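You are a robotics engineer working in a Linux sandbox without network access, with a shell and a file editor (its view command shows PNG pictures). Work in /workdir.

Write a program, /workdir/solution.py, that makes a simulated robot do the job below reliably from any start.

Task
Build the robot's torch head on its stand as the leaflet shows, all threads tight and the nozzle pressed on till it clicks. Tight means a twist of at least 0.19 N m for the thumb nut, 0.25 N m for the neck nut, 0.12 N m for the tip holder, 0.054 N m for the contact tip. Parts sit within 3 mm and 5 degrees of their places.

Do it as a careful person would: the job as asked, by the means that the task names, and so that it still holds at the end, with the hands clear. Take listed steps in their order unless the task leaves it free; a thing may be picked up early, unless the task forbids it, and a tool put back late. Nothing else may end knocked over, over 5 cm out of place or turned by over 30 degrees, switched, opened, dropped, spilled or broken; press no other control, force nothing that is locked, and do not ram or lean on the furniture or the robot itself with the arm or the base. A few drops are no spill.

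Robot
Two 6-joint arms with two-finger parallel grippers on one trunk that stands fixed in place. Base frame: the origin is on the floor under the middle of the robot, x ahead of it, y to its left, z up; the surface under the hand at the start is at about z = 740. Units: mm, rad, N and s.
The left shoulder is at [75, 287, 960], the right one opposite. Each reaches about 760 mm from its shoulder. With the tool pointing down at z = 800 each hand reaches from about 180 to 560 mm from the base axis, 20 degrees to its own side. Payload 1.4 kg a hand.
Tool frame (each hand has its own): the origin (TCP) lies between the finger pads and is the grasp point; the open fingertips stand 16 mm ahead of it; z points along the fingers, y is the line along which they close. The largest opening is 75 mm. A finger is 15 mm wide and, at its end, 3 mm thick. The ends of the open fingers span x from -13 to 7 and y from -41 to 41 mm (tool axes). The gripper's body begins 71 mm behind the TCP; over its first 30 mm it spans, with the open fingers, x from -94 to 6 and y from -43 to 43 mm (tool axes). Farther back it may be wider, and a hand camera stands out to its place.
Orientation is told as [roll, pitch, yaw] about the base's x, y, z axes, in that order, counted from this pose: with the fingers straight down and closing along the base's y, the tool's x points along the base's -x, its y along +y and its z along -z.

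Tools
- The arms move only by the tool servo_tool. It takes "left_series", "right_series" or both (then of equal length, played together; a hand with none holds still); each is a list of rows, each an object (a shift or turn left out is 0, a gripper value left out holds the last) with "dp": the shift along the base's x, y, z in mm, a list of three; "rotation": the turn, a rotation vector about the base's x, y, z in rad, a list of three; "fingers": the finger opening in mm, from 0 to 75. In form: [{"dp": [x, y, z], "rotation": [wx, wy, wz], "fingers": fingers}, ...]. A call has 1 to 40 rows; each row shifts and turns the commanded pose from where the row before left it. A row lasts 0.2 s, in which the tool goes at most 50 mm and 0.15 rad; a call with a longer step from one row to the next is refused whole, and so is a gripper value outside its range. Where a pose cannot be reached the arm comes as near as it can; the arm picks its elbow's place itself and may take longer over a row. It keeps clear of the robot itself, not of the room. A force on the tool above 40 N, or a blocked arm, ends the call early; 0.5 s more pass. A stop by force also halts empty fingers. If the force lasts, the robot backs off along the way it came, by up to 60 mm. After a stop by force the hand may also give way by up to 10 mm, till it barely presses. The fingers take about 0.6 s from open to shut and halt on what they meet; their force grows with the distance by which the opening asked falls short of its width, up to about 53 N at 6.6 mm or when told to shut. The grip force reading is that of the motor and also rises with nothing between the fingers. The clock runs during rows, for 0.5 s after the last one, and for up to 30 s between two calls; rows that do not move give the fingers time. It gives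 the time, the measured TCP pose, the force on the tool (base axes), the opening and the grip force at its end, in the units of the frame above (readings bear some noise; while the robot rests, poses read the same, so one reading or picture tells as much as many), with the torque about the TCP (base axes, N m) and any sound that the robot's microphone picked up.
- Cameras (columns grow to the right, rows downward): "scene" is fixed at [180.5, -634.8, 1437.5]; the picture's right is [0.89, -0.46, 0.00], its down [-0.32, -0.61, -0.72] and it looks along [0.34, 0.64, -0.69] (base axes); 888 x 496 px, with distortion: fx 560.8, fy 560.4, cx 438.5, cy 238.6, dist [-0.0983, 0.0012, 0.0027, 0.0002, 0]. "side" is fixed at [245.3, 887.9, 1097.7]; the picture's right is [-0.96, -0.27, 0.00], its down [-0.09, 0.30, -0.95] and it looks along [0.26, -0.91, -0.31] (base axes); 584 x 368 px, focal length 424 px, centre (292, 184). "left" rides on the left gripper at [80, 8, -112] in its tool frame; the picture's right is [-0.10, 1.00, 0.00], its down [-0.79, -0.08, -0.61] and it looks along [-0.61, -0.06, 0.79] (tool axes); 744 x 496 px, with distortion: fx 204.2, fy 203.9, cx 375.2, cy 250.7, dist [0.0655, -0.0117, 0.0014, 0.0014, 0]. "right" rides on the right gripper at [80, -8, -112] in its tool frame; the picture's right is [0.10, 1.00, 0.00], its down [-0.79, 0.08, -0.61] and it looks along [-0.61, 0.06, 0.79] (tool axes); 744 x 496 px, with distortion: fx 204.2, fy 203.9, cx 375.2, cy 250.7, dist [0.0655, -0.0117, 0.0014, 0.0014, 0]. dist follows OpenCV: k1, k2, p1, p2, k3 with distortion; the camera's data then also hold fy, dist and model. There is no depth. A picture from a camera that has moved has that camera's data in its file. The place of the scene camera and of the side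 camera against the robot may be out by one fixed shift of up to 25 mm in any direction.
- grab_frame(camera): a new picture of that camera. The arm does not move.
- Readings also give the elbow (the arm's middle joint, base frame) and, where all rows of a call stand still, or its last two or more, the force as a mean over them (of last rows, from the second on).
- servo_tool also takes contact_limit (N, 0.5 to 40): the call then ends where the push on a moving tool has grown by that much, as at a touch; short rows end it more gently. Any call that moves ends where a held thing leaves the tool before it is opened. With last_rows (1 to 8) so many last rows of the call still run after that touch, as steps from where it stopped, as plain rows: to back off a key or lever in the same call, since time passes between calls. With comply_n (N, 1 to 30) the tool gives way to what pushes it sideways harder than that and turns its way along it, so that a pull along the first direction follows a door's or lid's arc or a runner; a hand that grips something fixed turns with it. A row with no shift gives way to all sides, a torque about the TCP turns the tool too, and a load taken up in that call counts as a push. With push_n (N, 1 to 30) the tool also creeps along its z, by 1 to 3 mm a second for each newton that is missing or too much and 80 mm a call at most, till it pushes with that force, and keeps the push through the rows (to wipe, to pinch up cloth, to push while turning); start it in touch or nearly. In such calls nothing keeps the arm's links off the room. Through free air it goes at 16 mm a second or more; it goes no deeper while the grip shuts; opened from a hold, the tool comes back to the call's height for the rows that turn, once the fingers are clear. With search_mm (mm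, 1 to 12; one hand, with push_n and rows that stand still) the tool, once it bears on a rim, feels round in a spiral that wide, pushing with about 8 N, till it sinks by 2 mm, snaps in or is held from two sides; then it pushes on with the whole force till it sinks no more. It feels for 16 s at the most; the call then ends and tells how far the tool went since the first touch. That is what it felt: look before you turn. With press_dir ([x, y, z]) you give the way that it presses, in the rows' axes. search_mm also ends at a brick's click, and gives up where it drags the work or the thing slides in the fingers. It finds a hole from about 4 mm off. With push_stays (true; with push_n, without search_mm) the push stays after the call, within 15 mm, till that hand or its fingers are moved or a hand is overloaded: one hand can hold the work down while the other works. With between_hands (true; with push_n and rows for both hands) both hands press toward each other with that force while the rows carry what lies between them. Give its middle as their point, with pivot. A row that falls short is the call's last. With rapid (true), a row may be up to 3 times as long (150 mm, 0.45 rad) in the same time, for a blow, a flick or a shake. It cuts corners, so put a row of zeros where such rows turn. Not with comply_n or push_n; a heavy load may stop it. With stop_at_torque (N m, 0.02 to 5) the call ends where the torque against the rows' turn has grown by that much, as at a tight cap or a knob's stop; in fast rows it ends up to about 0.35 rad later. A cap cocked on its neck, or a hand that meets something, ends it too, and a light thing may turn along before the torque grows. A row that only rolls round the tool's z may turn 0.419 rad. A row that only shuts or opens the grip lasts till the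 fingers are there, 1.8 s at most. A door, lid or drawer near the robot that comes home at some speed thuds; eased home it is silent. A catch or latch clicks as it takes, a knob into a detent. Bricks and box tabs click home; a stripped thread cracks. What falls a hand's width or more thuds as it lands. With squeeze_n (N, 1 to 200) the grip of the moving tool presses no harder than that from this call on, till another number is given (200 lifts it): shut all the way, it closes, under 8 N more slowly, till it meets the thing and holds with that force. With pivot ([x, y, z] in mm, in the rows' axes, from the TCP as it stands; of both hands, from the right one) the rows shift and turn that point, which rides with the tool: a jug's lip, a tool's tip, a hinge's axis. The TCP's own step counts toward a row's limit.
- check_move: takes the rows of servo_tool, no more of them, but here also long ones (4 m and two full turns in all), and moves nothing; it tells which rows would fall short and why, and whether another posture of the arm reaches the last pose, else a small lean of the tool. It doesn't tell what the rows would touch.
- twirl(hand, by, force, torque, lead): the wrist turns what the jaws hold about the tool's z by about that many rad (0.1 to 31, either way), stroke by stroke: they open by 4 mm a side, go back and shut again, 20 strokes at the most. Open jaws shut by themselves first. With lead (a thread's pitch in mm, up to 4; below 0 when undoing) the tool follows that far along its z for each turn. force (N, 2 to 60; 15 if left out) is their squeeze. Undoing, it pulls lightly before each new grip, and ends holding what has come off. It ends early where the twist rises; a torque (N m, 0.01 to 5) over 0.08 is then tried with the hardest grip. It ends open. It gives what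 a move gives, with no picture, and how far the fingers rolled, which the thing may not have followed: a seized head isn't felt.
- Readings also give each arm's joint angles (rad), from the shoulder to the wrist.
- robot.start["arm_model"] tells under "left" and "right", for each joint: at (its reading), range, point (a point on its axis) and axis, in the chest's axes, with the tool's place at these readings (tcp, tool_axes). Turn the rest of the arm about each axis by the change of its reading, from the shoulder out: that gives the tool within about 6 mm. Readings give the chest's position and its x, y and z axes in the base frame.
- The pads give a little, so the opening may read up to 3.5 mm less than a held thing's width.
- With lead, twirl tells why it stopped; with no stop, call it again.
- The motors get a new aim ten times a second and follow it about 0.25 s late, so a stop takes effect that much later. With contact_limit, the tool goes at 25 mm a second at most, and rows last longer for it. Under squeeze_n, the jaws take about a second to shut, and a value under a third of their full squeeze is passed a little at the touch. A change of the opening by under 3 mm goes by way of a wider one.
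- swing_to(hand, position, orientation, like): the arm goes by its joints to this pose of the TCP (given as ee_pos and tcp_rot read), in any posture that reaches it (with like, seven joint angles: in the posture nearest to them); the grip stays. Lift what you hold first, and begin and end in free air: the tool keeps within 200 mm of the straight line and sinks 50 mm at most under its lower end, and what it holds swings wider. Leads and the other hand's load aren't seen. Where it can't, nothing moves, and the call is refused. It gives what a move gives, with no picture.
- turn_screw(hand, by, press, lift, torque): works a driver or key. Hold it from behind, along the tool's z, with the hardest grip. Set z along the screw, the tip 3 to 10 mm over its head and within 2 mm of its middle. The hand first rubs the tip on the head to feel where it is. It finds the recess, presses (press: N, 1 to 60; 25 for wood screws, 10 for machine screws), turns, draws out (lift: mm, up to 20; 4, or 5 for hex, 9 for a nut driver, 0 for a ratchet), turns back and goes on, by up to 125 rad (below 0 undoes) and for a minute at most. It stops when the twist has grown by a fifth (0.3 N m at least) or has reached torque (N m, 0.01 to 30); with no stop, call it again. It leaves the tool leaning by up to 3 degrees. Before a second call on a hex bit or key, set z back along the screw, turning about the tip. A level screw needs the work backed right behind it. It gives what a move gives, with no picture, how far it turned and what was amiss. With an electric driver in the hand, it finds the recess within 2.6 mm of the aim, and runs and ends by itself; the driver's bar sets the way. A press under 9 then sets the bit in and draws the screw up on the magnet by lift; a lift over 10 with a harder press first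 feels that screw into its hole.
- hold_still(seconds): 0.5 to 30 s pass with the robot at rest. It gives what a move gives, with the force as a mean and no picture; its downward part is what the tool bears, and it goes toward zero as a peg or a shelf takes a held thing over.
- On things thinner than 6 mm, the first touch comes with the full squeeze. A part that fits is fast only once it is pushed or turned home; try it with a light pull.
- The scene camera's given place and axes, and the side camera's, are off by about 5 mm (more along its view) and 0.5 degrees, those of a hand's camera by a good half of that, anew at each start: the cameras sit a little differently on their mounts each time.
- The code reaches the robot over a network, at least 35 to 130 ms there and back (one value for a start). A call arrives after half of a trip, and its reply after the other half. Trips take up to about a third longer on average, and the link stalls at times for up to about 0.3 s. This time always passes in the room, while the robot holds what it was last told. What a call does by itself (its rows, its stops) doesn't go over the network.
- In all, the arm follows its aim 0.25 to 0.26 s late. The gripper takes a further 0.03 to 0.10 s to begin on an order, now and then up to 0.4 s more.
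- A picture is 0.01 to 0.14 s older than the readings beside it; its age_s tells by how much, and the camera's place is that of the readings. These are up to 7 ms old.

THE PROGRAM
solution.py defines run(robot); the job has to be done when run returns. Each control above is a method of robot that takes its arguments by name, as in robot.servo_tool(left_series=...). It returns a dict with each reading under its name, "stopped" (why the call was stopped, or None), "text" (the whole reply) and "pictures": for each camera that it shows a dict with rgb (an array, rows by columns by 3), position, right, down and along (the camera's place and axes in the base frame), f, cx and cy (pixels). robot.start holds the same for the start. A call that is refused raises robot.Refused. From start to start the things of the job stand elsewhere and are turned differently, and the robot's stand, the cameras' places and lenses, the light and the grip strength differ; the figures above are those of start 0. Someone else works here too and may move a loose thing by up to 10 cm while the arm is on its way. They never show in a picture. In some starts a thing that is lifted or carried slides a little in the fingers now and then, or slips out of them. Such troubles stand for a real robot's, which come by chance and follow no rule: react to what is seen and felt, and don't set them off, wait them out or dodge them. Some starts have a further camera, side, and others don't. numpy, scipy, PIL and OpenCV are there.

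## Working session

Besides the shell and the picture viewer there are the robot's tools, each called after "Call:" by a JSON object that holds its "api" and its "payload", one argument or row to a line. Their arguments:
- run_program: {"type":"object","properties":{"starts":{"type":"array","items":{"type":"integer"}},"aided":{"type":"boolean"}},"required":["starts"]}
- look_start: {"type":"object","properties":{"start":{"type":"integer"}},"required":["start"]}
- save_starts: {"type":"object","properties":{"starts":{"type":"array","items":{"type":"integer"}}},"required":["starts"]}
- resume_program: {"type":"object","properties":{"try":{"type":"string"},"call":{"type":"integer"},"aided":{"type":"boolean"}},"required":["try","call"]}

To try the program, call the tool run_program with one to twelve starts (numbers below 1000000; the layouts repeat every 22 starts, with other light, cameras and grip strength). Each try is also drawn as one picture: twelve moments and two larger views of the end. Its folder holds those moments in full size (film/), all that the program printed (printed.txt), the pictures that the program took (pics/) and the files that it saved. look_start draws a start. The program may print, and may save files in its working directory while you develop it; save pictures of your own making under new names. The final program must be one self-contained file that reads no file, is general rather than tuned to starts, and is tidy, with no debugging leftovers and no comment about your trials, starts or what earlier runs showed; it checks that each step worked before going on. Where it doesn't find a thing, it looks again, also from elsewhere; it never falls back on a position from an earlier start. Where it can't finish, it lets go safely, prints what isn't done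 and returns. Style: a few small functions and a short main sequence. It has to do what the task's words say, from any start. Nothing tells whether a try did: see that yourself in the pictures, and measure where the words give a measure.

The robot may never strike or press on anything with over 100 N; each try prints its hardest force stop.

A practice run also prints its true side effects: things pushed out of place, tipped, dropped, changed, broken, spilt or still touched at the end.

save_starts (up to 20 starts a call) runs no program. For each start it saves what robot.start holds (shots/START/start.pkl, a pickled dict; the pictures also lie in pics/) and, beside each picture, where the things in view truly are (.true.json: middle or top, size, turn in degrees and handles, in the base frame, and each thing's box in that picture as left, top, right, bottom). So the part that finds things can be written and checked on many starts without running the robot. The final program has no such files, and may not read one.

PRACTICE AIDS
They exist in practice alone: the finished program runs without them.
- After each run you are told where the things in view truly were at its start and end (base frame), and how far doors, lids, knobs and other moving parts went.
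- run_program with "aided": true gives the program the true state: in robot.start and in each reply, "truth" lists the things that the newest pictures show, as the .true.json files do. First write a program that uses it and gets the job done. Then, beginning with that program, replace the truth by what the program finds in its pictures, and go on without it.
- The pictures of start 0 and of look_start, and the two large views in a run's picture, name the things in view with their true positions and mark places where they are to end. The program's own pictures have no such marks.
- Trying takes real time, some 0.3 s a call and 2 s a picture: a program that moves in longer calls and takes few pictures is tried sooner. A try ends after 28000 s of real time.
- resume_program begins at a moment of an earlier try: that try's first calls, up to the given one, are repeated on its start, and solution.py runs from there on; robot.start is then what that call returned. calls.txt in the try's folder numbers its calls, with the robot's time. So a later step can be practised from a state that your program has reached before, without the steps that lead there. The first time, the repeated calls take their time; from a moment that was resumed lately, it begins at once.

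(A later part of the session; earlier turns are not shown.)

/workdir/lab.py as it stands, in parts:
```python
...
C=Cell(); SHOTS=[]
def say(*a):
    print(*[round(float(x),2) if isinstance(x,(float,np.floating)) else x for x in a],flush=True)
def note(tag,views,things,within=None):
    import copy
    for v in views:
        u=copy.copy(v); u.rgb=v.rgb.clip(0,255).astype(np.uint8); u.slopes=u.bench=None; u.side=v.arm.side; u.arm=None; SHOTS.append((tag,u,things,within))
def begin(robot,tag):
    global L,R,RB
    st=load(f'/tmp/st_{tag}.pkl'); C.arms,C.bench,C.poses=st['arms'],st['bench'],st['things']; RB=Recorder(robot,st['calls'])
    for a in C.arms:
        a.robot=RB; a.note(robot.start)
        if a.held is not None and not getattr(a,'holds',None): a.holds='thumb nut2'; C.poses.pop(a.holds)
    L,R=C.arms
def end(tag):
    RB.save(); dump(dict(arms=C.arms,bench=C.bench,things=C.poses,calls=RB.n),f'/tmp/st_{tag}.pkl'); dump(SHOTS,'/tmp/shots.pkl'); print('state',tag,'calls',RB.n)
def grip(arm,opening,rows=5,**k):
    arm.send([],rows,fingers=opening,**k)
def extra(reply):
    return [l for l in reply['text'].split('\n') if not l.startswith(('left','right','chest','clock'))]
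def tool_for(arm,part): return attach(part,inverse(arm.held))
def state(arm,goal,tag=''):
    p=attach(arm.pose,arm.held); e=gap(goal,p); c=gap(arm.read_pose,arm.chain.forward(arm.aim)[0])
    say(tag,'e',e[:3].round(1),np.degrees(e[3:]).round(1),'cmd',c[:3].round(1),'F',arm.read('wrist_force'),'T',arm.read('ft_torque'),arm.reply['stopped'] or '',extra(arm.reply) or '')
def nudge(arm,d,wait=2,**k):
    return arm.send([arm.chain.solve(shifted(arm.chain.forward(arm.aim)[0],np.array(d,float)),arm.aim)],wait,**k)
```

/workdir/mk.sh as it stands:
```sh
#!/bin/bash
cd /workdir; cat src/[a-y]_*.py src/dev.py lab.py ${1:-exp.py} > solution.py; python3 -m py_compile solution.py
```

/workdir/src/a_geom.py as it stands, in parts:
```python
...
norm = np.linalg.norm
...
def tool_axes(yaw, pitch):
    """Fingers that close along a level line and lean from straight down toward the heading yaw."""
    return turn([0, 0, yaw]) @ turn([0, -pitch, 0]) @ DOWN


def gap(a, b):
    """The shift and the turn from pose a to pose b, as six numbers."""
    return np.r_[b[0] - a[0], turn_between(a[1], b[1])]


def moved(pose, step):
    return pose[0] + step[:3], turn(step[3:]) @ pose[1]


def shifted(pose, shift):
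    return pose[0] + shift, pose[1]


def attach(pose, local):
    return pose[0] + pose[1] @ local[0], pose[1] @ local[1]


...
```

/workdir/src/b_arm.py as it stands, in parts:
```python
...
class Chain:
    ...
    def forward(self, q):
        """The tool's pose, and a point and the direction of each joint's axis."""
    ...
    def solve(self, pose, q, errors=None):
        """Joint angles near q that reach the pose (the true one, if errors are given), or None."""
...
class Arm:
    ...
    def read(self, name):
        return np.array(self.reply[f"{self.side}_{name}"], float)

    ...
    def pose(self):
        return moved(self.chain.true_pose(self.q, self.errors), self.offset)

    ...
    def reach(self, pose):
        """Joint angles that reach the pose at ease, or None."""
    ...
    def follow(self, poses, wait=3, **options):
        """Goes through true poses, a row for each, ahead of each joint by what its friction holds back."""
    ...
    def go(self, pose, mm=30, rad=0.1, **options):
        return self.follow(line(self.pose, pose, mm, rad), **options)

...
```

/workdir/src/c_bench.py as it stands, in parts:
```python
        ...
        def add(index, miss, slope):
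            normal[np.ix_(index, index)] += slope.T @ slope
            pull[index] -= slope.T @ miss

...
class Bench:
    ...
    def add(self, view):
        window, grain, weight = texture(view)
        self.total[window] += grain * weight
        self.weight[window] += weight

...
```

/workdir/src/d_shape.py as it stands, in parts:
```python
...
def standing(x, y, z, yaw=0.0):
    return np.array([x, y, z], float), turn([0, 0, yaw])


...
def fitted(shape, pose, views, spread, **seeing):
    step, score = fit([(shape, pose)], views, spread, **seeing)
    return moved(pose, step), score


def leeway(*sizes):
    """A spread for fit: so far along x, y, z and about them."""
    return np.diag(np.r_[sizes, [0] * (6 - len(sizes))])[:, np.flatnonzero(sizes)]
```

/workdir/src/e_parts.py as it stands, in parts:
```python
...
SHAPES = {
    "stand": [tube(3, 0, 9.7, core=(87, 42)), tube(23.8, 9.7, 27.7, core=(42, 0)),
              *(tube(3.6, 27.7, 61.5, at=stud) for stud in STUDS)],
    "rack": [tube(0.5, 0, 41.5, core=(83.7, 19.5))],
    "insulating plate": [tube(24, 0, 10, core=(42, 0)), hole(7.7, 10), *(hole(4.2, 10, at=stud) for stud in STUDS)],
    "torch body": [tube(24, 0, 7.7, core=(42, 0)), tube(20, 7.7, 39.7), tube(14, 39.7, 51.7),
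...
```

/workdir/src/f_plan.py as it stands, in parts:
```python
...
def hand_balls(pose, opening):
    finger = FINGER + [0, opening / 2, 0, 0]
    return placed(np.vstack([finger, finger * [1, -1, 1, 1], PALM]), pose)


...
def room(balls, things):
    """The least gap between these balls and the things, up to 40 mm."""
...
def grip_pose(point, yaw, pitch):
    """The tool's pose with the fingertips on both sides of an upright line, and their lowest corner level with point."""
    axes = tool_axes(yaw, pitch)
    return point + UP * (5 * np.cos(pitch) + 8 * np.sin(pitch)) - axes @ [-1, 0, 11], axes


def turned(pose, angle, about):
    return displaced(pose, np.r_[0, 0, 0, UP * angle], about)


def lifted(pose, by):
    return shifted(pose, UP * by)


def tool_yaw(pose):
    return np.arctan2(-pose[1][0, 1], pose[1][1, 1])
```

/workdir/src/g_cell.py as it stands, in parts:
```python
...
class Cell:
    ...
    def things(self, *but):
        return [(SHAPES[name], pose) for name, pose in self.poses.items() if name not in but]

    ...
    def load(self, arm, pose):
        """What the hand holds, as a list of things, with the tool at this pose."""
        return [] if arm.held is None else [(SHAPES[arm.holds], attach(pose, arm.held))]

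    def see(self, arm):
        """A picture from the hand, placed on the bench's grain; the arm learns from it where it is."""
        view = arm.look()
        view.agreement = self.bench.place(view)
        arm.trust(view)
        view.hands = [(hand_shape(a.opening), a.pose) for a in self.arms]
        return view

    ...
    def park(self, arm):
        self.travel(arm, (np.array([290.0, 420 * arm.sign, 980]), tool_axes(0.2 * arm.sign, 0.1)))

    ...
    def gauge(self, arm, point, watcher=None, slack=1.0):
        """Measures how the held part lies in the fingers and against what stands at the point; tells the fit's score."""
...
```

View /workdir/v/a.png

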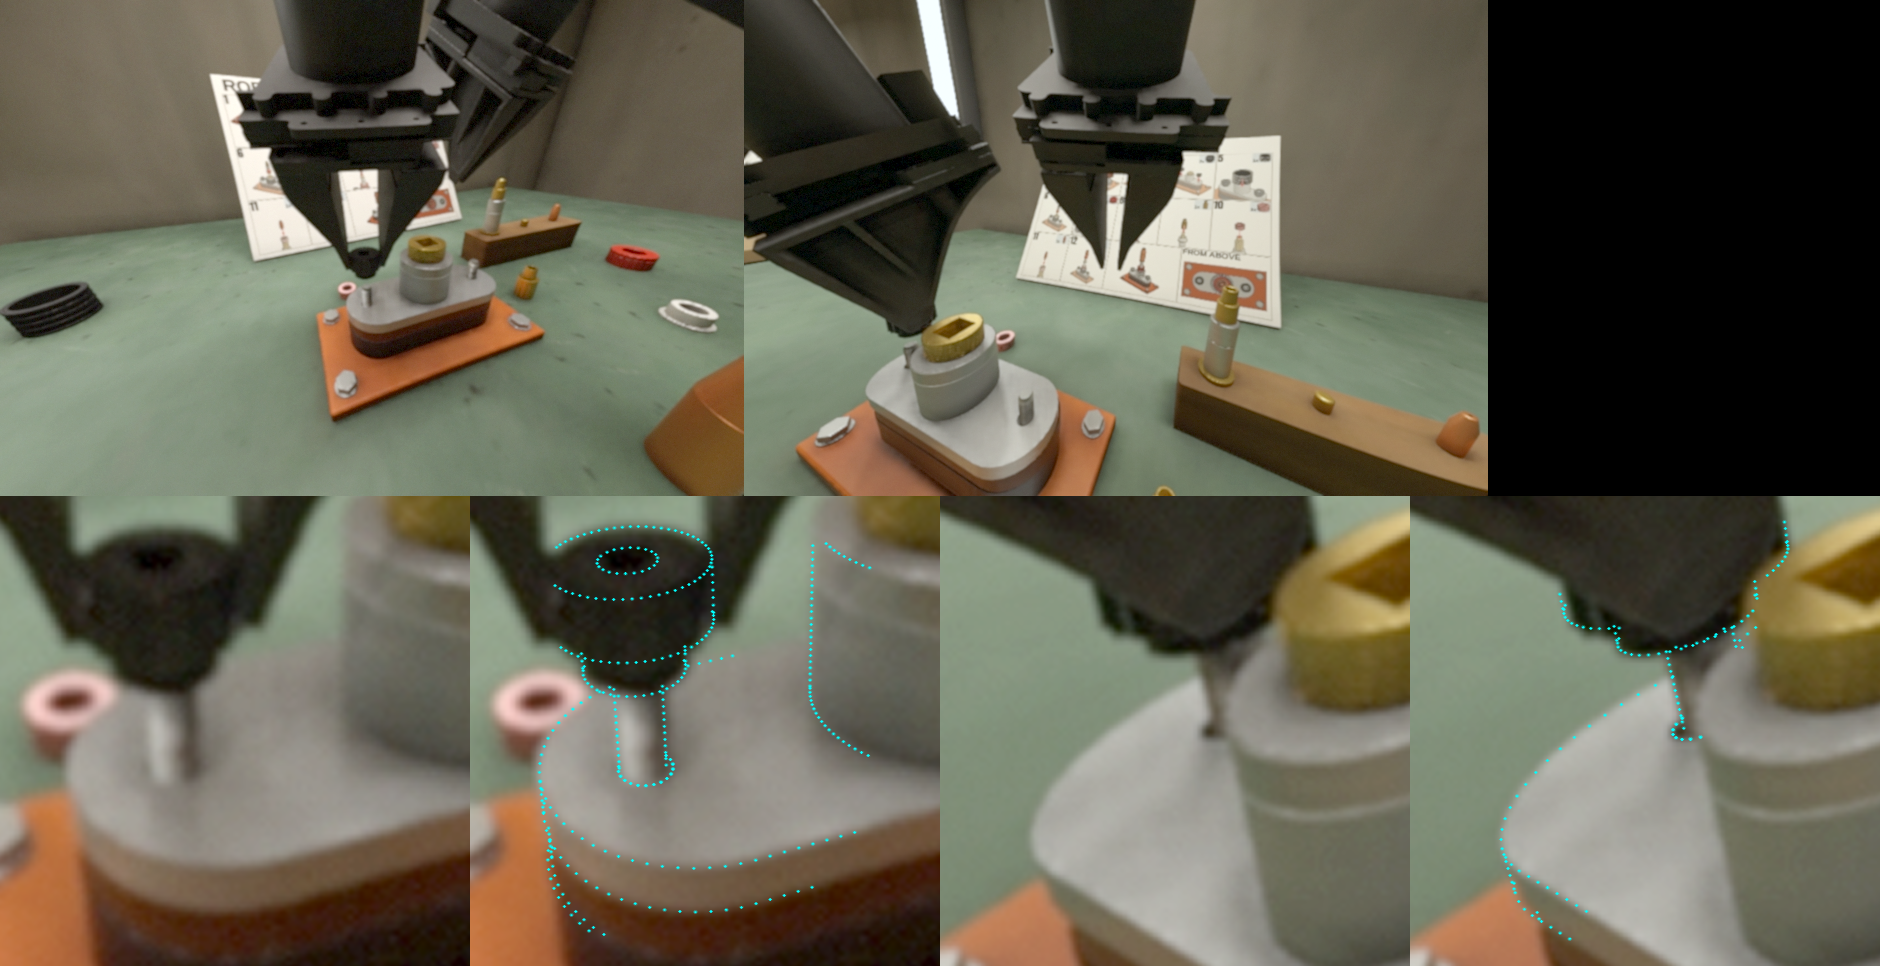

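```bash
cd /workdir && cat > exp.py <<'EOF'
def run(robot):
    begin(robot,'d'); rng=np.random.default_rng(0)
    try:
        S=C.poses['stand']; goal=shifted(attach(S,standing(-50,0,0)),[0,0,61.5]); goal=(goal[0],tool_axes(np.radians(-15),0.5)@L.held[1])
        for off in ([0,3.2,0],[0,2.2,0],[-2,0,0],[0,1.2,0],[0,0,0]):
            nudge(L,[0,0,3]); C.gauge(L,goal[0],R,1)
            for i in range(3):
                e=gap(shifted(goal,np.add(off,[0,0,2])),attach(L.pose,L.held))
                if norm(e[:2])<0.5 and abs(e[2])<1.5: break
                nudge(L,-0.8*e[:3])
            C.gauge(L,goal[0],R,0.5); state(L,goal,'over')
            for i in range(2): nudge(L,[0,0,-3.5]); state(L,goal,'down')
            C.gauge(L,goal[0],R,0.5); state(L,goal,'seen')
            if any(off): nudge(L,[0,0,4])
    finally: end('e')
EOF
./mk.sh
```

```text
(no output)
```

Call:
{"api": "resume_program", "payload": {
  "try": "021_start2",
  "call": 164
}}

```text
start 2: the program ran to its end; ended at 294 s after 62 calls; force stops 0; side effects: th nut1 is still touched; picture: runs/022_start2/film.png
truly, at the start (base frame, mm): insulating plate middle [276.0, 270.0, 745.0], turned 108.0 degrees; torch body middle [542.0, 234.0, 766.0], turned 31.0 degrees; rubber boot middle [641.0, 386.0, 755.0], turned 47.0 degrees; torch neck middle [570.0, -105.0, 808.0], turned -90.0 degrees; wire liner middle [570.0, -165.0, 768.0], turned -90.0 degrees; insulator sleeve middle [421.0, -171.0, 747.0], turned -28.0 degrees; gas diffuser middle [563.0, 102.0, 746.0], turned -148.0 degrees; thumb nut middle [582.0, 495.0, 749.0], turned -35.0 degrees; thumb nut middle [391.0, 100.0, 749.0], turned 23.0 degrees; neck nut middle [493.0, -252.0, 749.0], turned 111.0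 degrees; tip holder middle [492.0, -79.0, 758.0], turned 58.0 degrees; contact tip middle [570.0, -220.0, 791.0], turned -90.0 degrees; gas nozzle middle [368.0, -26.0, 777.0], turned 160.0 degrees
truly, at the end (base frame, mm): insulating plate middle [490.0, 49.0, 773.0], turned 90.0 degrees; torch body middle [489.0, 50.0, 804.0], turned 90.0 degrees; rubber boot middle [641.0, 386.0, 755.0], turned 47.0 degrees; torch neck middle [570.0, -105.0, 808.0], turned -90.0 degrees; wire liner middle [570.0, -165.0, 768.0], turned -90.0 degrees; insulator sleeve middle [421.0, -171.0, 747.0], turned -28.0 degrees; gas diffuser middle [563.0, 102.0, 746.0], turned -148.0 degrees; thumb nut middle [582.0, 495.0, 749.0], turned -35.0 degrees; thumb nut middle [490.0, 101.0, 810.0], turned 37.0 degrees; neck nut middle [493.0, -252.0, 749.0], turned 111.0 degrees; tip holder middle [492.0, -79.0, 758.0], turned 58.0 degrees; contact tip middle [570.0, -220.0, 791.0], turned -90.0 degrees; gas nozzle middle [368.0, -26.0, 777.0], turned 160.0 degrees; leaflet middle [806.0, 17.0, 873.0], turned -86.0 degrees
over e [-2.1  1.4  1.3] [0.2 1.1 1.2] cmd [1.8 0.9 3. ] F [ 4.8 -2.5 -1.8] T [0.02 0.01 0.06]  
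down e [-1.4  1.   0.6] [0.1 0.9 1.2] cmd [1.2 1.3 0.2] F [0.3 0.1 0.4] T [0.03 0.07 0.09]  
down e [-0.9  0.7 -1.6] [-0.2  0.6  1. ] cmd [ 0.8  1.5 -1. ] F [ 0.8 -0.2  2.7] T [0.03 0.05 0.02]  
seen e [-0.8  0.4 -0.3] [-0.2  0.6  1. ] cmd [ 0.8  1.5 -1. ] F [ 0.8 -0.2  2.7] T [0.03 0.05 0.02]  
over e [0.6 2.4 2.6] [-0.1  0.6  1.1] cmd [-0.4  1.1  2.2] F [-2.1  1.  -1. ] T [-0.01 -0.03  0.02]  
down e [0.7 2.6 1.6] [-0.1  0.7  1.1] cmd [-0.6  1.  -0.4] F [-2.6  1.2  0.1] T [0.04 0.01 0.02]  
down e [ 0.1  2.7 -0.3] [-0.   0.9  1.2] cmd [-0.   0.9 -2. ] F [-0.2 -0.2  5. ] T [0.04 0.05 0.06]  
seen e [0.2 2.7 0.5] [-0.   0.9  1.1] cmd [-0.   0.9 -2. ] F [-0.2 -0.2  5. ] T [0.04 0.05 0.06]  
over e [-0.9  1.4  2.2] [-0.1  0.9  0.9] cmd [-1.2  1.2  3. ] F [ 4.7 -1.4 -1.2] T [-0.01 -0.05  0.01]  
down e [-1.6  0.9  1.3] [-0.   1.   0.9] cmd [-0.5  1.7  0.4] F [ 1.1 -0.9  0.6] T [0.03 0.02 0.02]  
down e [-2.9  1.9 -0.5] [0.  1.2 0.9] cmd [ 0.7  0.8 -1.4] F [-0.1  0.4  3.7] T [ 0.    0.03 -0.02]  
seen e [-2.7  1.6  0.4] [0.  1.  0.8] cmd [ 0.7  0.8 -1.4] F [-0.1  0.4  3.7] T [ 0.    0.03 -0.02]  
over e [0.1 0.1 4. ] [-0.1  0.6  0.8] cmd [-1.2  1.4  0.8] F [-1.1  0.9 -0.2] T [-0.01  0.   -0.01]  
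down e [-0.7  0.7  2.5] [-0.1  0.7  0.8] cmd [-0.4  0.9 -1.3] F [-0.2 -0.3  1.1] T [0.04 0.01 0.01]  
down e [-2.2  1.2 -0.4] [0.1 1.  0.8] cmd [ 1.   0.4 -1.8] F [-0.8 -0.9  5.3] T [0.01 0.03 0.  ]  
seen e [-2.   1.   0.6] [0.  1.  0.8] cmd [ 1.   0.4 -1.8] F [-0.8 -0.9  5.3] T [0.01 0.03 0.  ]  
over e [ 0.7 -0.1  3.4] [-0.2  0.7  0.8] cmd [-0.8  1.9  0.3] F [ 2.4 -1.6 -1. ] T [-0.02 -0.03 -0.02]  
down e [0.5 0.3 2.2] [0.  0.8 0.8] cmd [-0.6  1.5 -2. ] F [-0.4  0.   0.9] T [0.01 0.07 0.  ]  
down e [-0.8  0.9 -1.2] [0.1 1.  0.8] cmd [ 0.6  1.  -2.1] F [-0.1 -0.1  1.2] T [ 0.04  0.06 -0.01]  
seen e [-0.9  0.4 -0.4] [0.  1.  0.8] cmd [ 0.6  1.  -2.1] F [-0.1 -0.1  1.2] T [ 0.04  0.06 -0.01]  
state e calls 226
```

```bash
cd /workdir && cat >> lab.py <<'EOF'
def arc(arm,pose,about,angle,drop=0,step=0.13):
    n=int(abs(angle)/step)+1
    return [lifted(turned(pose,angle*(i+1)/n,about),-drop*(i+1)/n) for i in range(n)]
def yaw_range(arm,pose,about,opening,but=()):
    out=[]
    for s in(-1,1):
        a=0
        while abs(a)<3:
            p=turned(pose,a+s*0.1,about); q=arm.reach(p)
            if q is None or room(hand_balls(p,opening),C.things(*but))<2: break
            a+=s*0.1
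        out.append(a)
    return out
EOF
cat > exp.py <<'EOF'
def run(robot):
    begin(robot,'e'); rng=np.random.default_rng(0)
    try:
        S=C.poses['stand']; goal=shifted(attach(S,standing(-50,0,0)),[0,0,61.5]); goal=(goal[0],tool_axes(np.radians(-15),0.5)@L.held[1])
        C.park(R); C.gauge(L,goal[0],None,1); state(L,goal,'seen'); say(L.opening,L.read('grasp_force'))
        nudge(L,[0,0,-3]); state(L,goal,'down')
        T=tool_for(L,lifted(goal,-3.5)); lo,hi=yaw_range(L,T,goal[0],32); say(lo,hi)
        L.follow(arc(L,T,goal[0],hi)); state(L,goal,'ccw'); C.gauge(L,goal[0],None,0.5); state(L,goal,'seen')
        T=turned(T,hi,goal[0]); P=arc(L,T,goal[0],lo-hi)
        for k in range(0,len(P),6): L.follow(P[k:k+6]); state(L,goal,'cw')
        C.gauge(L,goal[0],None,0.5); state(L,goal,'seen')
        part=attach(L.pose,L.held); grip(L,32,2); state(L,goal,'open'); L.held=None
        v=C.see(L); p,sc=fitted(SHAPES['thumb nut'],part,[v],leeway(1,1,1),others=C.things()); say(p[0]-goal[0],sc); note('free',[v],[(SHAPES['thumb nut'],p)]); C.poses['thumb nut2']=p
    finally: end('f')
EOF
./mk.sh
```

```text
(no output)
```

Call:
{"api": "resume_program", "payload": {
  "try": "022_start2",
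  "call": 226
}}

```text
start 2: the program ran to its end; ended at 324 s after 14 calls; force stops 0; side effects: none; picture: runs/023_start2/film.png
truly, at the start (base frame, mm): insulating plate middle [276.0, 270.0, 745.0], turned 108.0 degrees; torch body middle [542.0, 234.0, 766.0], turned 31.0 degrees; rubber boot middle [641.0, 386.0, 755.0], turned 47.0 degrees; torch neck middle [570.0, -105.0, 808.0], turned -90.0 degrees; wire liner middle [570.0, -165.0, 768.0], turned -90.0 degrees; insulator sleeve middle [421.0, -171.0, 747.0], turned -28.0 degrees; gas diffuser middle [563.0, 102.0, 746.0], turned -148.0 degrees; thumb nut middle [582.0, 495.0, 749.0], turned -35.0 degrees; thumb nut middle [391.0, 100.0, 749.0], turned 23.0 degrees; neck nut middle [493.0, -252.0, 749.0], turned 111.0 degrees; tip holder middle [492.0, -79.0, 758.0], turned 58.0 degrees; contact tip middle [570.0, -220.0, 791.0], turned -90.0 degrees; gas nozzle middle [368.0, -26.0, 777.0], turned 160.0 degrees
truly, at the end (base frame, mm): insulating plate middle [490.0, 49.0, 773.0], turned 90.0 degrees; torch body middle [489.0, 50.0, 804.0], turned 90.0 degrees; rubber boot middle [641.0, 386.0, 755.0], turned 47.0 degrees; torch neck middle [570.0, -105.0, 808.0], turned -90.0 degrees; wire liner middle [570.0, -165.0, 768.0], turned -90.0 degrees; insulator sleeve middle [421.0, -171.0, 747.0], turned -28.0 degrees; gas diffuser middle [563.0, 102.0, 746.0], turned -148.0 degrees; thumb nut middle [582.0, 495.0, 749.0], turned -35.0 degrees; thumb nut middle [490.0, 100.0, 802.0], turned -72.0 degrees; neck nut middle [493.0, -252.0, 749.0], turned 111.0 degrees; tip holder middle [492.0, -79.0, 758.0], turned 58.0 degrees; contact tip middle [570.0, -220.0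, 791.0], turned -90.0 degrees; gas nozzle middle [368.0, -26.0, 777.0], turned 160.0 degrees; leaflet middle [806.0, 17.0, 873.0], turned -86.0 degrees
seen e [-1.   0.3 -1.3] [-0.   1.   0.7] cmd [ 0.5  1.2 -1.9] F [0.3 0.2 1.1] T [0.   0.04 0.01]  ['taken']
22.6 55.3
down e [-1.   0.4 -4.6] [-0.   1.   0.7] cmd [ 0.6  1.2 -1.6] F [-0.7 -0.4  0.8] T [0.08 0.08 0.01]  
-1.9 1.6
ccw e [-1.  -0.1 -3.3] [ 0.3  0.3 91.9] cmd [-1.   0.4 -1.3] F [-2.5  1.1  0.5] T [ 0.06 -0.03  0.  ]  
seen e [ 0.  -1.6 -3.5] [ 0.3  0.3 91.7] cmd [-1.   0.4 -1.3] F [-2.5  1.1  0.5] T [ 0.06 -0.03  0.  ]  
cw e [ 0.5 -0.9 -5.2] [-0.1  0.5 47.5] cmd [ 0.6 -0.4  2.7] F [ 5.8 -4.1 -1. ] T [0.04 0.02 0.02]  
cw e [ 0.7 -0.4 -5.3] [0.4 0.4 2.9] cmd [ 0.7 -0.6  3.2] F [-0.3  0.1 -3. ] T [0.01 0.   0.03]  
cw e [ 1.  -1.2 -3.6] [  0.4   0.2 -41.5] cmd [-2.8  1.5 -1.2] F [-4.6  1.3 -0.3] T [ 0.   -0.03  0.06]  
cw e [ 1.2 -0.3 -3.2] [  0.7   0.2 -86.5] cmd [-2.8  0.2 -1. ] F [-5.4  1.   0.3] T [-0.01 -0.06 -0.01]  
cw e [ 0.1 -1.8 -3.2] [   0.5    0.2 -108.3] cmd [-1.4  3.  -1.4] F [-7.1  1.9 -1. ] T [-0.03  0.    0.05]  
seen e [ 0.3  0.6 -3.3] [   0.5    0.4 -108. ] cmd [-1.4  3.  -1.4] F [-7.1  1.9 -1. ] T [-0.03  0.    0.05]  
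open e [ 0.9  1.2 -3.6] [   0.3    0.7 -108.1] cmd [-2.1  2.4 -1.1] F [-5.   1.2  0.5] T [ 0.   -0.03  0.06]  
[ 1.15  1.49 -6.91] 0.57
state f calls 240
```

```bash
cd /workdir
cat > exp.py <<'EOF'
def run(robot):
    begin(robot,'f'); rng=np.random.default_rng(0)
    try:
        S=C.poses['stand']; c=attach(S,standing(-50,0,0))[0]; z=793.5; L.holds=None; nut=SHAPES['thumb nut']; C.poses.pop('thumb nut2')
        yaw=tool_yaw(L.pose); y0,y1=1.2,-1.9
        for k in range(6):
            foot=np.r_[c[:2],z]; T=grip_pose(foot+[0,0,6],yaw,0.5)
            L.follow(arc(L,T,c,y0-yaw),wait=2); v=C.see(L)
            p,sc=fitted(nut,standing(*foot),[v],leeway(0.5,0.3,1),others=C.things()); note('free',[v],[(nut,p)]); z=p[0][2]
            T=grip_pose(np.r_[c[:2],z+6],y0,0.5); L.go(T,wait=1); say('nut',p[0]-c,sc,'hand',gap(T,L.pose)[:3])
            grip(L,0,1,squeeze_n=15); say(L.opening,L.read('grasp_force'),L.read('wrist_force'),L.reply['clock'],extra(L.reply))
            L.follow(arc(L,lifted(T,-1),c,y1-y0,1.0),wait=1); yaw=y1; say(L.opening,L.read('grasp_force'),L.read('wrist_force'),L.read('ft_torque'),gap(turned(T,y1-y0,c),L.pose)[:3],extra(L.reply))
            grip(L,32,1)
    finally: end('g')
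EOF
./mk.sh
```

```text
(no output)
```

Call:
{"api": "resume_program", "payload": {
  "try": "023_start2",
  "call": 240
}}

```text
start 2: the program ran to its end; ended at 418 s after 36 calls; force stops 0; side effects: none; picture: runs/024_start2/film.png
truly, at the start (base frame, mm): insulating plate middle [276.0, 270.0, 745.0], turned 108.0 degrees; torch body middle [542.0, 234.0, 766.0], turned 31.0 degrees; rubber boot middle [641.0, 386.0, 755.0], turned 47.0 degrees; torch neck middle [570.0, -105.0, 808.0], turned -90.0 degrees; wire liner middle [570.0, -165.0, 768.0], turned -90.0 degrees; insulator sleeve middle [421.0, -171.0, 747.0], turned -28.0 degrees; gas diffuser middle [563.0, 102.0, 746.0], turned -148.0 degrees; thumb nut middle [582.0, 495.0, 749.0], turned -35.0 degrees; thumb nut middle [391.0, 100.0, 749.0], turned 23.0 degrees; neck nut middle [493.0, -252.0, 749.0], turned 111.0 degrees; tip holder middle [492.0, -79.0, 758.0], turned 58.0 degrees; contact tip middle [570.0, -220.0, 791.0], turned -90.0 degrees; gas nozzle middle [368.0, -26.0, 777.0], turned 160.0 degrees
truly, at the end (base frame, mm): insulating plate middle [490.0, 49.0, 773.0], turned 90.0 degrees; torch body middle [489.0, 50.0, 804.0], turned 90.0 degrees; rubber boot middle [641.0, 386.0, 755.0], turned 47.0 degrees; torch neck middle [570.0, -105.0, 808.0], turned -90.0 degrees; wire liner middle [570.0, -165.0, 768.0], turned -90.0 degrees; insulator sleeve middle [421.0, -171.0, 747.0], turned -28.0 degrees; gas diffuser middle [563.0, 102.0, 746.0], turned -148.0 degrees; thumb nut middle [582.0, 495.0, 749.0], turned -35.0 degrees; thumb nut middle [490.0, 100.0, 798.0], turned -36.0 degrees; neck nut middle [493.0, -252.0, 749.0], turned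 111.0 degrees; tip holder middle [492.0, -79.0, 758.0], turned 58.0 degrees; contact tip middle [570.0, -220.0, 791.0], turned -90.0 degrees; gas nozzle middle [368.0, -26.0, 777.0], turned 160.0 degrees; leaflet middle [806.0, 17.0, 873.0], turned -86.0 degrees
nut [ 0.38 -0.06 52.53] 0.68 hand [ 3.71 -1.5   1.99]
22.9 12.3 [ 6.  -3.5  2.2] 333.2 []
22.9 12.7 [-4.2  0.7  0.9] [0.03 0.   0.02] [ 1.29 -1.02 -1.39] []
nut [ 0.36 -0.05 51.89] 0.68 hand [ 4.52 -1.54  2.59]
22.9 15.1 [-1.   1.3 -0.3] 348.5 []
22.9 15.7 [-5.4  0.9  2.1] [0.08 0.05 0.05] [ 1.39 -1.37 -0.36] []
nut [ 0.37 -0.05 51.27] 0.67 hand [ 2.17 -1.49  1.84]
23.1 13.3 [ 3.6 -2.5  1.1] 364.1 []
23.1 13.0 [-6.6  0.6  2. ] [ 0.12 -0.02  0.07] [ 1.1  -1.43  0.34] []
nut [ 0.27 -0.05 50.68] 0.66 hand [ 2.66 -0.12  1.52]
23.5 13.6 [-6.5  5.5 -0.2] 379.6 []
23.5 14.4 [-5.3  1.3  3.7] [0.11 0.05 0.09] [ 0.77 -2.26  1.03] []
nut [ 0.28 -0.06 49.98] 0.66 hand [3.45 0.27 1.5 ]
23.2 13.4 [-5.9  4.4 -0.4] 395.0 []
23.2 13.5 [-6.7  0.9  1.2] [0.01 0.03 0.07] [ 0.55 -2.69  0.88] []
nut [ 0.34 -0.06 49.35] 0.68 hand [ 5.25 -0.54  4.77]
23.2 13.1 [-7.2  5.2  0. ] 410.6 []
23.1 11.7 [-6.9  1.1  1.1] [0.03 0.   0.07] [ 1.11 -2.46  0.96] []
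state g calls 276
```

```bash
cd /workdir
cat > exp.py <<'EOF'
def run(robot):
    begin(robot,'g'); rng=np.random.default_rng(0); t=time.time()
    try:
        S=C.poses['stand']; c=attach(S,standing(-50,0,0))[0]; z=789; L.holds=None; nut=SHAPES['thumb nut']
        yaw=tool_yaw(L.pose); y0,y1=1.2,-1.9
        for k,sq in enumerate([15]*7+[20,27,35,45,200]):
            foot=np.r_[c[:2],z]; T=grip_pose(foot+[0,0,6],yaw,0.5)
            L.follow(arc(L,T,c,y0-yaw),wait=4); v=C.see(L)
            p,sc=fitted(nut,standing(*foot),[v],leeway(0.5,0.3,1),others=C.things()); note('free',[v],[(nut,p)]); z=p[0][2]
            T=grip_pose(np.r_[c[:2],z+6],y0,0.5); e=gap(T,L.pose)[:3]; 
            if norm(e)>2: nudge(L,-0.8*e)
            say('nut',p[0]-c,sc,'hand',e,gap(T,L.pose)[:3],time.time()-t)
            grip(L,0,1,squeeze_n=sq); P=arc(L,lifted(T,-1),c,y1-y0,0.6); tq=[]; n=24 if k<4 else 4
            for i in range(0,len(P),n):
                L.follow(P[i:i+n],wait=0); tq.append(L.read('ft_torque')[2])
                if extra(L.reply) or L.reply['stopped']: say(extra(L.reply),L.reply['stopped'])
            yaw=y1; say(sq,L.opening,L.read('grasp_force'),np.array(tq))
            grip(L,32,1)
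    finally: end('h')
EOF
./mk.sh
```

```text
(no output)
```

Call:
{"api": "resume_program", "payload": {
  "try": "024_start2",
  "call": 276
}}

```text
start 2: the program ran to its end; ended at 634 s after 112 calls; force stops 0; side effects: th nut1 is still touched; picture: runs/025_start2/film.png
truly, at the start (base frame, mm): insulating plate middle [276.0, 270.0, 745.0], turned 108.0 degrees; torch body middle [542.0, 234.0, 766.0], turned 31.0 degrees; rubber boot middle [641.0, 386.0, 755.0], turned 47.0 degrees; torch neck middle [570.0, -105.0, 808.0], turned -90.0 degrees; wire liner middle [570.0, -165.0, 768.0], turned -90.0 degrees; insulator sleeve middle [421.0, -171.0, 747.0], turned -28.0 degrees; gas diffuser middle [563.0, 102.0, 746.0], turned -148.0 degrees; thumb nut middle [582.0, 495.0, 749.0], turned -35.0 degrees; thumb nut middle [391.0, 100.0, 749.0], turned 23.0 degrees; neck nut middle [493.0, -252.0, 749.0], turned 111.0 degrees; tip holder middle [492.0, -79.0, 758.0], turned 58.0 degrees; contact tip middle [570.0, -220.0, 791.0], turned -90.0 degrees; gas nozzle middle [368.0, -26.0, 777.0], turned 160.0 degrees
truly, at the end (base frame, mm): insulating plate middle [490.0, 49.0, 773.0], turned 90.0 degrees; torch body middle [490.0, 50.0, 804.0], turned 90.0 degrees; rubber boot middle [641.0, 386.0, 755.0], turned 47.0 degrees; torch neck middle [570.0, -105.0, 808.0], turned -90.0 degrees; wire liner middle [570.0, -165.0, 768.0], turned -90.0 degrees; insulator sleeve middle [421.0, -171.0, 747.0], turned -28.0 degrees; gas diffuser middle [563.0, 102.0, 746.0], turned -148.0 degrees; thumb nut middle [582.0, 495.0, 749.0], turned -35.0 degrees; thumb nut middle [490.0, 100.0, 795.0], turned 82.0 degrees; neck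 nut middle [493.0, -252.0, 749.0], turned 111.0 degrees; tip holder middle [492.0, -79.0, 758.0], turned 58.0 degrees; contact tip middle [570.0, -220.0, 791.0], turned -90.0 degrees; gas nozzle middle [368.0, -26.0, 777.0], turned 160.0 degrees; leaflet middle [806.0, 17.0, 873.0], turned -86.0 degrees
nut [ 0.42 -0.07 48.66] 0.66 hand [2.85 0.73 1.79] [-0.29  0.94 -0.7 ] 4.71
15 23.0 15.7 [0.08]
nut [ 0.44 -0.08 48.03] 0.66 hand [3.48 1.06 2.4 ] [ 0.03  0.25 -0.1 ] 14.33
15 22.9 13.9 [0.08]
nut [ 0.51 -0.09 47.5 ] 0.65 hand [3.84 0.78 3.27] [-1.65  1.39 -1.18] 31.79
15 23.3 14.3 [0.06]
nut [ 0.52 -0.09 46.85] 0.64 hand [4.66 1.59 3.28] [-1.04  2.09 -1.46] 47.0
15 23.3 13.9 [0.07]
nut [ 0.45 -0.08 46.34] 0.62 hand [5.17 1.49 2.71] [-0.44  0.89 -1.34] 61.49
15 23.0 13.2 [0.05 0.05 0.05 0.02 0.04 0.09]
nut [ 0.6  -0.13 45.06] 0.63 hand [6.1  2.13 4.88] [-1.08  1.24 -2.1 ] 77.75
15 23.0 12.8 [0.23 0.14 0.17 0.1  0.13 0.13]
nut [ 0.56 -0.06 44.89] 0.6 hand [5.95 2.3  2.45] [-1.42  2.39 -2.45] 94.35
15 23.1 12.8 [0.25 0.1  0.17 0.08 0.12 0.06]
nut [ 0.38 -0.04 44.84] 0.61 hand [6.17 2.39 2.36] [-1.51  1.69 -2.91] 112.15
20 23.4 19.1 [0.33 0.16 0.18 0.15 0.13 0.19]
nut [ 0.39 -0.04 44.93] 0.59 hand [6.48 3.13 2.35] [ 1.23 -0.3  -0.57] 128.87
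27 23.5 28.1 [0.24 0.18 0.26 0.19 0.26 0.27]
nut [ 0.46 -0.05 44.83] 0.61 hand [6.37 2.9  3.64] [-1.    2.3  -2.65] 145.46
35 22.9 32.8 [0.39 0.37 0.39 0.43 0.41 0.46]
nut [ 0.54 -0.05 44.85] 0.6 hand [6.32 3.3  3.24] [-0.19  1.79 -2.21] 161.37
45 22.8 42.5 [0.46 0.49 0.43 0.51 0.47 0.4 ]
nut [ 0.52 -0.05 44.79] 0.63 hand [6.49 4.38 3.58] [ 1.05  1.16 -2.02] 184.05
200 23.1 55.3 [0.59 0.47 0.36 0.4  0.54 0.47]
state h calls 388
```

```bash
cd /workdir
cat > t13.py <<'EOF'
exec(open('off.py').read())
st=load('/tmp/st_g.pkl'); L=st['arms'][0]
log=pickle.load(open('runs/025_start2/log.pkl','rb'))
cmd=L.chain.forward(L.aim)[0]
for n,k,r in log[1:]:
    if n!='servo_tool': continue
    rows=k['left_series']
    for row in rows: cmd=moved(cmd,np.r_[row['dp'],row.get('rotation',[0,0,0])])
    L.note(r); qa=L.chain.solve(cmd,L.q)
    tool,P,D=L.chain.forward(L.q); F=L.read('wrist_force'); T=L.read('ft_torque')
    tau=np.cross(D,tool[0]-P)@F/1000+D@T
    if L.opening>28: print(len(rows),'f' if 'fingers' in rows[0] else ' ',gap(L.read_pose,cmd)[:3],np.degrees(qa-L.q),tau)
print(log[2][2]['text'])
EOF
python3 t13.py
```

```text
29   [-4.59 -0.66 -2.66] [ 0.29 -0.3   1.22 -0.32 -0.16  0.26] [-0.68  1.15  2.14  1.75  0.12 -0.29]
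3   [-3.69 -1.43 -1.68] [ 0.34 -0.6   1.53 -0.79 -0.11  0.25] [-0.01 -0.56 -0.93 -0.71  0.16  0.07]
1 f [-4.89 -0.51 -2.22] [-0.02 -0.49  1.61 -0.46 -0.75 -1.  ] [ 0.59  1.23  2.33  1.78 -0.03  0.33]
29   [-5.52 -1.21 -3.  ] [ 0.39 -0.63  1.9  -0.78 -0.21  0.3 ] [-0.91  0.81  1.92  1.72  0.25 -0.31]
3   [-4.8  -1.25 -2.52] [ 0.37 -1.04  2.53 -1.47 -0.16  0.29] [-0.23 -0.47 -0.55 -0.33  0.19  0.03]
1 f [-3.22  0.56 -1.54] [-0.13 -0.64  1.69 -0.75 -0.53 -0.96] [ 0.18 -0.43 -0.87 -0.69 -0.18 -0.06]
29   [-5.65 -0.74 -3.72] [ 0.39 -0.64  2.11 -0.96 -0.09  0.2 ] [-0.13  0.88  2.14  1.96 -0.   -0.38]
3   [-3.13 -1.97 -2.04] [ 0.41 -0.95  2.25 -1.65  0.01  0.09] [ 0.18 -0.14 -0.02  0.1  -0.04 -0.05]
1 f [-5.19  0.44 -1.2 ] [-0.01 -0.79  1.87 -0.47 -0.43 -1.04] [ 0.51  0.97  1.24  0.76 -0.05  0.15]
29   [-6.32 -1.36 -4.  ] [ 0.49 -0.97  2.8  -1.5  -0.09  0.15] [-0.33  1.34  2.25  1.8   0.02 -0.34]
3   [-4.25 -3.13 -2.03] [ 0.55 -1.3   2.88 -2.07 -0.12  0.19] [ 0.38 -0.89 -1.12 -0.71 -0.03  0.1 ]
1 f [-3.2   2.04  1.07] [-0.21 -1.04  1.77 -0.46 -0.28 -1.11] [-0.2  -0.01 -0.04 -0.03  0.08  0.01]
29   [-7.24 -1.26 -3.22] [ 0.47 -0.94  2.54 -0.96 -0.28  0.54] [-1.2   0.23  1.37  1.45  0.39 -0.26]
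3   [-5.68 -1.86 -1.48] [ 0.48 -1.4   2.97 -1.62 -0.21  0.59] [ 0.09 -0.25 -1.13 -1.13  0.05  0.2 ]
1 f [-4.44 -0.27 -0.91] [ 0.05 -1.23  2.61 -1.33 -0.41 -1.25] [ 0.18  0.47  0.32  0.08 -0.02  0.05]
29   [-7.87 -2.17 -4.6 ] [ 0.63 -1.06  3.1  -1.51 -0.23  0.47] [-0.39  0.85  1.92  1.71  0.06 -0.32]
3   [-5.45 -2.97 -1.7 ] [ 0.61 -1.46  3.13 -1.96 -0.14  0.45] [ 0.2  -0.77 -1.21 -0.88  0.04  0.09]
1 f [-3.87  5.59 -4.89] [-0.02 -0.75  2.3  -0.79  1.37 -1.97] [ 0.79  0.86  1.83  1.46 -0.15  0.25]
29   [-8.01 -2.01 -3.18] [ 0.69 -1.02  2.73 -1.05 -0.02  0.42] [-0.41  0.59  1.75  1.69  0.11 -0.33]
3   [-5.27 -3.95 -0.44] [ 0.74 -1.55  3.   -1.89 -0.02  0.38] [ 0.56 -1.15 -1.89 -1.44 -0.    0.21]
1 f [-2.21  5.16 -3.56] [ 0.   -1.36  3.08 -1.93  1.48 -1.36] [ 0.22  0.53  1.13  0.91 -0.01  0.2 ]
29   [-8.34 -2.15 -3.76] [ 0.67 -1.43  3.61 -1.79 -0.16  0.45] [-0.19  0.65  1.    0.76  0.08 -0.17]
3   [-5.48 -3.36 -0.54] [ 0.68 -1.68  3.27 -2.07 -0.06  0.23] [ 0.47 -0.78 -1.71 -1.49 -0.04  0.22]
1 f [-4.42 -0.15 -2.39] [ 0.16 -1.16  2.77 -1.6  -0.06 -1.2 ] [-0.26 -0.93 -1.54 -1.12 -0.06 -0.18]
29   [-8.35 -2.66 -3.59] [ 0.73 -1.4   3.52 -1.72 -0.15  0.56] [-0.9   0.48  1.33  1.24  0.27 -0.21]
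3   [-8.24 -1.76 -2.67] [ 0.66 -1.99  4.41 -2.44 -0.1   0.41] [-0.12 -0.75 -1.16 -0.88  0.19  0.14]
1 f [-7.03  0.22 -2.2 ] [ 0.22 -1.67  3.69 -1.84 -0.06 -1.13] [0.08 0.85 1.07 0.68 0.03 0.13]
29   [-8.16 -3.08 -4.49] [ 0.71 -1.25  3.4  -1.82 -0.29  0.3 ] [-0.82  0.88  1.61  1.34  0.22 -0.26]
3   [-5.76 -4.81 -1.3 ] [ 0.78 -1.73  3.51 -2.4  -0.25  0.34] [ 0.39 -0.43 -0.85 -0.69 -0.05  0.13]
1 f [-7.22  0.74 -4.08] [ 0.14 -1.39  3.63 -1.84 -0.15 -1.13] [ 0.14  0.61  1.23  0.98 -0.04  0.19]
29   [-8.25 -3.17 -4.48] [ 0.8  -1.35  3.62 -1.96 -0.1   0.49] [-0.99  0.94  1.9   1.65  0.3  -0.35]
3   [-6.71 -4.31 -1.77] [ 0.82 -1.78  3.75 -2.35 -0.15  0.56] [ 0.67 -0.4  -1.17 -1.08 -0.16  0.17]
1 f [-7.55 -0.25 -2.09] [ 0.37 -1.91  4.07 -2.2   0.17 -0.64] [ 0.67  1.17  1.19  0.61 -0.17  0.12]
29   [-8.59 -3.76 -4.58] [ 0.91 -1.78  4.46 -2.66 -0.02  0.51] [-1.09  0.71  1.71  1.59  0.39 -0.32]
3   [-8.28 -4.06 -1.95] [ 0.95 -2.04  4.32 -2.5   0.    0.54] [-0.18 -0.34 -1.18 -1.14  0.2   0.22]
1 f [-7.4  -0.71 -2.47] [ 0.42 -1.71  3.78 -1.96  0.17 -1.03] [ 0.3  -0.25 -0.47 -0.38 -0.19 -0.04]
taken
```

```bash
cd /workdir && cat > t13.py <<'EOF'
exec(open('off.py').read())
st=load('/tmp/st_e.pkl'); L=st['arms'][0]; a0=L.aim
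log=sum([pickle.load(open(f'runs/{r}_start2/log.pkl','rb'))[1:] for r in('023','024','025')],[])
cmd=L.chain.forward(a0)[0]
for n,k,r in log:
    if n!='servo_tool' or 'left_series' not in k: continue
    rows=k['left_series']
    for row in rows: cmd=moved(cmd,np.r_[row['dp'],row.get('rotation',[0,0,0])])
    L.note(r); qa=L.chain.solve(cmd,L.q)
    tool,P,D=L.chain.forward(L.q); F=L.read('wrist_force'); T=L.read('ft_torque')
    tau=np.cross(D,tool[0]-P)@F/1000+D@T
    print(len(rows),'f' if 'fingers' in rows[0] else ' ',L.opening,gap(L.read_pose,cmd)[:3],np.degrees(qa-L.q),tau)
EOF
python3 t13.py | head -42
```

```text
3   22.6 [ 0.62  1.21 -1.59] [-0.1  -0.3   1.16 -1.59  0.09 -0.39] [ 0.3  -0.19  0.04  0.16 -0.07  0.01]
16   22.6 [-0.96  0.36 -1.31] [-0.02 -0.21  0.71 -0.36 -0.12  0.26] [ 0.04  0.15  0.6   0.67  0.02 -0.11]
10   22.6 [ 0.57 -0.42  2.74] [ 0.01 -0.76  0.79 -0.96 -0.12 -0.96] [ 0.56 -0.52 -2.04 -1.63 -0.18  0.29]
9   22.6 [ 0.72 -0.58  3.23] [-0.17 -0.85  0.94 -1.15 -0.77 -0.85] [-0.01  1.39  0.99  0.28 -0.    0.02]
9   22.6 [-2.8   1.46 -1.18] [-0.3  -0.18  0.57  0.14 -0.95 -1.08] [ 0.27  0.77  1.71  1.11 -0.08  0.18]
9   22.6 [-2.78  0.24 -1.03] [-0.25  0.08  0.25  0.46 -0.95 -0.78] [ 0.62  0.55  1.54  1.24 -0.14  0.2 ]
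6   22.6 [-1.37  3.   -1.43] [-0.29  0.46 -0.46  1.12  0.11 -1.54] [ 0.51  1.45  2.19  1.71 -0.01  0.34]
2 f 32.2 [-2.07  2.4  -1.13] [-0.18 -0.18  0.66  0.29  0.14 -1.37] [ 0.39  0.45  1.23  1.2  -0.06  0.25]
29   32.5 [-3.39  0.39 -0.65] [ 0.18 -0.22  0.61  0.28  0.03  0.58] [-0.31  0.4   0.75  0.61  0.07 -0.09]
2   32.5 [-1.96  1.32 -0.78] [ 0.17 -0.58  1.36 -0.78  0.56 -0.59] [-0.46  0.51  1.62  1.56  0.09 -0.25]
1 f 22.9 [0.24 0.82 0.92] [ 0.1  -0.37  0.56 -0.43  0.58 -0.35] [ 0.22 -1.89 -2.38 -1.52  0.02  0.29]
25   22.9 [-3.1   0.59 -1.27] [-0.2  -0.09  0.62  0.39 -0.71 -1.8 ] [ 0.5   0.22  1.06  1.02 -0.12  0.21]
1 f 32.3 [-3.2   0.49 -1.37] [-0.19 -0.09  0.65  0.29 -0.72 -1.35] [-0.07 -0.5  -0.31 -0.06 -0.01 -0.03]
27   32.3 [-3.63  0.4  -1.55] [ 0.16 -0.46  1.26 -0.37 -0.06  0.2 ] [-0.35  0.38  1.2   1.16  0.13 -0.21]
2   32.3 [-2.78  1.36 -1.38] [ 0.2  -0.89  2.07 -1.28  0.51 -0.71] [ 0.26 -0.55 -0.6  -0.37 -0.07  0.09]
1 f 22.9 [-0.38  0.26 -0.38] [ 0.18 -0.92  1.87 -1.57  0.54 -0.29] [-0.34  0.22  0.36  0.22  0.1  -0.01]
25   22.9 [-3.21  0.93 -2.27] [-0.26  0.28  0.2   0.77 -0.78 -1.79] [ 0.61 -0.09  1.2   1.38 -0.18  0.32]
1 f 31.9 [-2.81  0.33 -1.37] [-0.21 -0.11  0.71  0.08 -0.8  -1.07] [ 0.2  -0.12  0.18  0.26  0.01  0.02]
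27   31.9 [-3.25 -0.47 -2.14] [ 0.26 -0.18  0.88 -0.22  0.03  0.38] [-0.49  0.63  1.5   1.32  0.12 -0.24]
2   31.9 [-0.39  1.32 -0.69] [ 0.12 -0.56  1.29 -1.04  0.67 -0.58] [-0.26 -0.35 -0.99 -0.92  0.08  0.19]
1 f 23.1 [-0.29 -0.28 -0.79] [ 0.28 -0.54  1.26 -1.17  0.68 -0.44] [ 0.34 -1.06 -1.43 -0.96 -0.02  0.16]
25   23.1 [-2.93  0.99 -2.98] [-0.27  0.32  0.27  0.58 -0.75 -1.71] [ 0.96  0.05  1.49  1.57 -0.22  0.36]
1 f 31.9 [-3.13  0.99 -2.18] [-0.19 -0.4   1.39 -0.47 -0.54 -1.1 ] [ 0.91  0.65  1.84  1.6  -0.22  0.31]
27   31.9 [-4.06 -0.21 -2.65] [ 0.23 -0.23  1.09 -0.27 -0.12  0.27] [-0.23  0.71  1.42  1.19  0.09 -0.25]
2   31.9 [-0.87 -0.05 -0.35] [ 0.24 -0.6   1.28 -1.07  0.55 -0.75] [ 0.12 -0.37 -0.56 -0.44 -0.03  0.11]
1 f 23.5 [-0.47 -0.55 -1.95] [ 0.28 -0.67  1.75 -1.66  0.54 -0.34] [-1.1   1.18  2.31  1.89  0.21 -0.25]
25   23.5 [-2.61  1.82 -3.73] [-0.27 -0.05  1.08 -0.24 -0.44 -1.64] [ 0.38 -0.8   0.83  1.41 -0.16  0.36]
1 f 32.3 [-1.61  1.62 -3.03] [-0.28  0.17  0.49  0.09 -0.44 -1.49] [-0.1  -0.54 -0.22  0.08 -0.01  0.03]
27   32.3 [-4.94 -0.48 -2.92] [ 0.35 -0.77  2.16 -1.04 -0.01  0.3 ] [-0.57  0.9   1.96  1.73  0.16 -0.33]
2   32.3 [-1.66 -0.42 -0.33] [ 0.42 -0.64  1.39 -0.99  0.8  -0.51] [-0.23  0.05  0.06  0.06  0.06  0.02]
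1 f 23.2 [-0.36 -0.92 -1.23] [ 0.28 -0.6   1.44 -1.4   0.47 -0.33] [-0.71  1.21  2.14  1.71  0.16 -0.27]
25   23.2 [-2.39  2.26 -3.62] [-0.24 -0.22  1.32 -0.42 -0.21 -1.88] [ 0.86  0.46  1.74  1.63 -0.26  0.37]
1 f 32.1 [-2.79  1.76 -3.12] [-0.14 -0.36  1.44 -0.65 -0.12 -0.83] [ 0.39  0.68  1.81  1.56 -0.03  0.34]
27   32.1 [-4.23 -0.24 -2.99] [ 0.25 -0.19  1.1  -0.28 -0.1   0.17] [-0.67  0.95  1.84  1.52  0.19 -0.31]
2   32.1 [-3.51  0.36 -3.55] [ 0.34 -0.79  2.39 -1.66  0.5  -0.71] [-1.07  1.15  2.1   1.72  0.25 -0.24]
1 f 23.2 [-0.51 -1.14 -1.95] [ 0.34 -0.7   1.81 -1.75  0.54 -0.3 ] [-0.75  1.11  2.34  1.95  0.15 -0.32]
25   23.1 [-2.96  2.04 -3.73] [-0.14 -0.52  1.86 -0.87 -0.04 -1.67] [ 0.81  0.52  1.81  1.66 -0.21  0.37]
1 f 31.8 [-2.76  2.34 -4.43] [-0.18 -0.31  1.64 -0.77 -0.05 -1.46] [-0.24  0.22  0.3   0.2   0.13  0.05]
29   31.7 [-4.59 -0.66 -2.66] [ 0.29 -0.3   1.22 -0.32 -0.16  0.26] [-0.68  1.15  2.14  1.75  0.12 -0.29]
3   31.7 [-3.69 -1.43 -1.68] [ 0.34 -0.6   1.53 -0.79 -0.11  0.25] [-0.01 -0.56 -0.93 -0.71  0.16  0.07]
1 f 23.0 [-4.89 -0.23 -2.08] [ 0.32 -0.87  2.16 -1.03  0.01  0.05] [-0.39  1.46  2.45  1.89  0.03 -0.31]
25   23.0 [-3.89  0.29 -1.42] [-0.17 -0.55  1.53 -0.13 -0.81 -2.87] [ 0.88  1.46  2.25  1.59 -0.1   0.37]
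```

```bash
cd /workdir && cat > exp.py <<'EOF'
def run(robot):
    begin(robot,'h'); rng=np.random.default_rng(0); t=time.time()
    try:
        S=C.poses['stand']; c=attach(S,standing(-50,0,0))[0]
        L.go(lifted(L.pose,60)); T=grip_pose(np.r_[c[:2],850],-1.9,0.5); L.go(T)
        for mode in ('same','small','round'):
            lo,hi=(-1.9,1.2) if mode!='small' else (-1.2,0.4)
            T=grip_pose(np.r_[c[:2],850],lo,0.5); L.go(T)
            for k in range(4):
                if mode=='round':
                    for s in(1,-1):
                        piv=(np.r_[c[:2],L.pose[0][2]]-L.pose[0])*0+[3,4,0]
                        L.note(RB.servo_tool(left_series=[{'rotation':[0,0,0.125*s]}]*24+[{'dp':[0,0,0]}]*4))
                else:
                    L.follow(arc(L,T,c,hi-lo),wait=2); L.follow(arc(L,turned(T,hi-lo,c),c,lo-hi),wait=4)
                say(mode,L.read_pose[0],L.chain.forward(L.aim)[0][0],extra(L.reply),time.time()-t)
    finally: end('x')
EOF
./mk.sh
```

```text
(no output)
```

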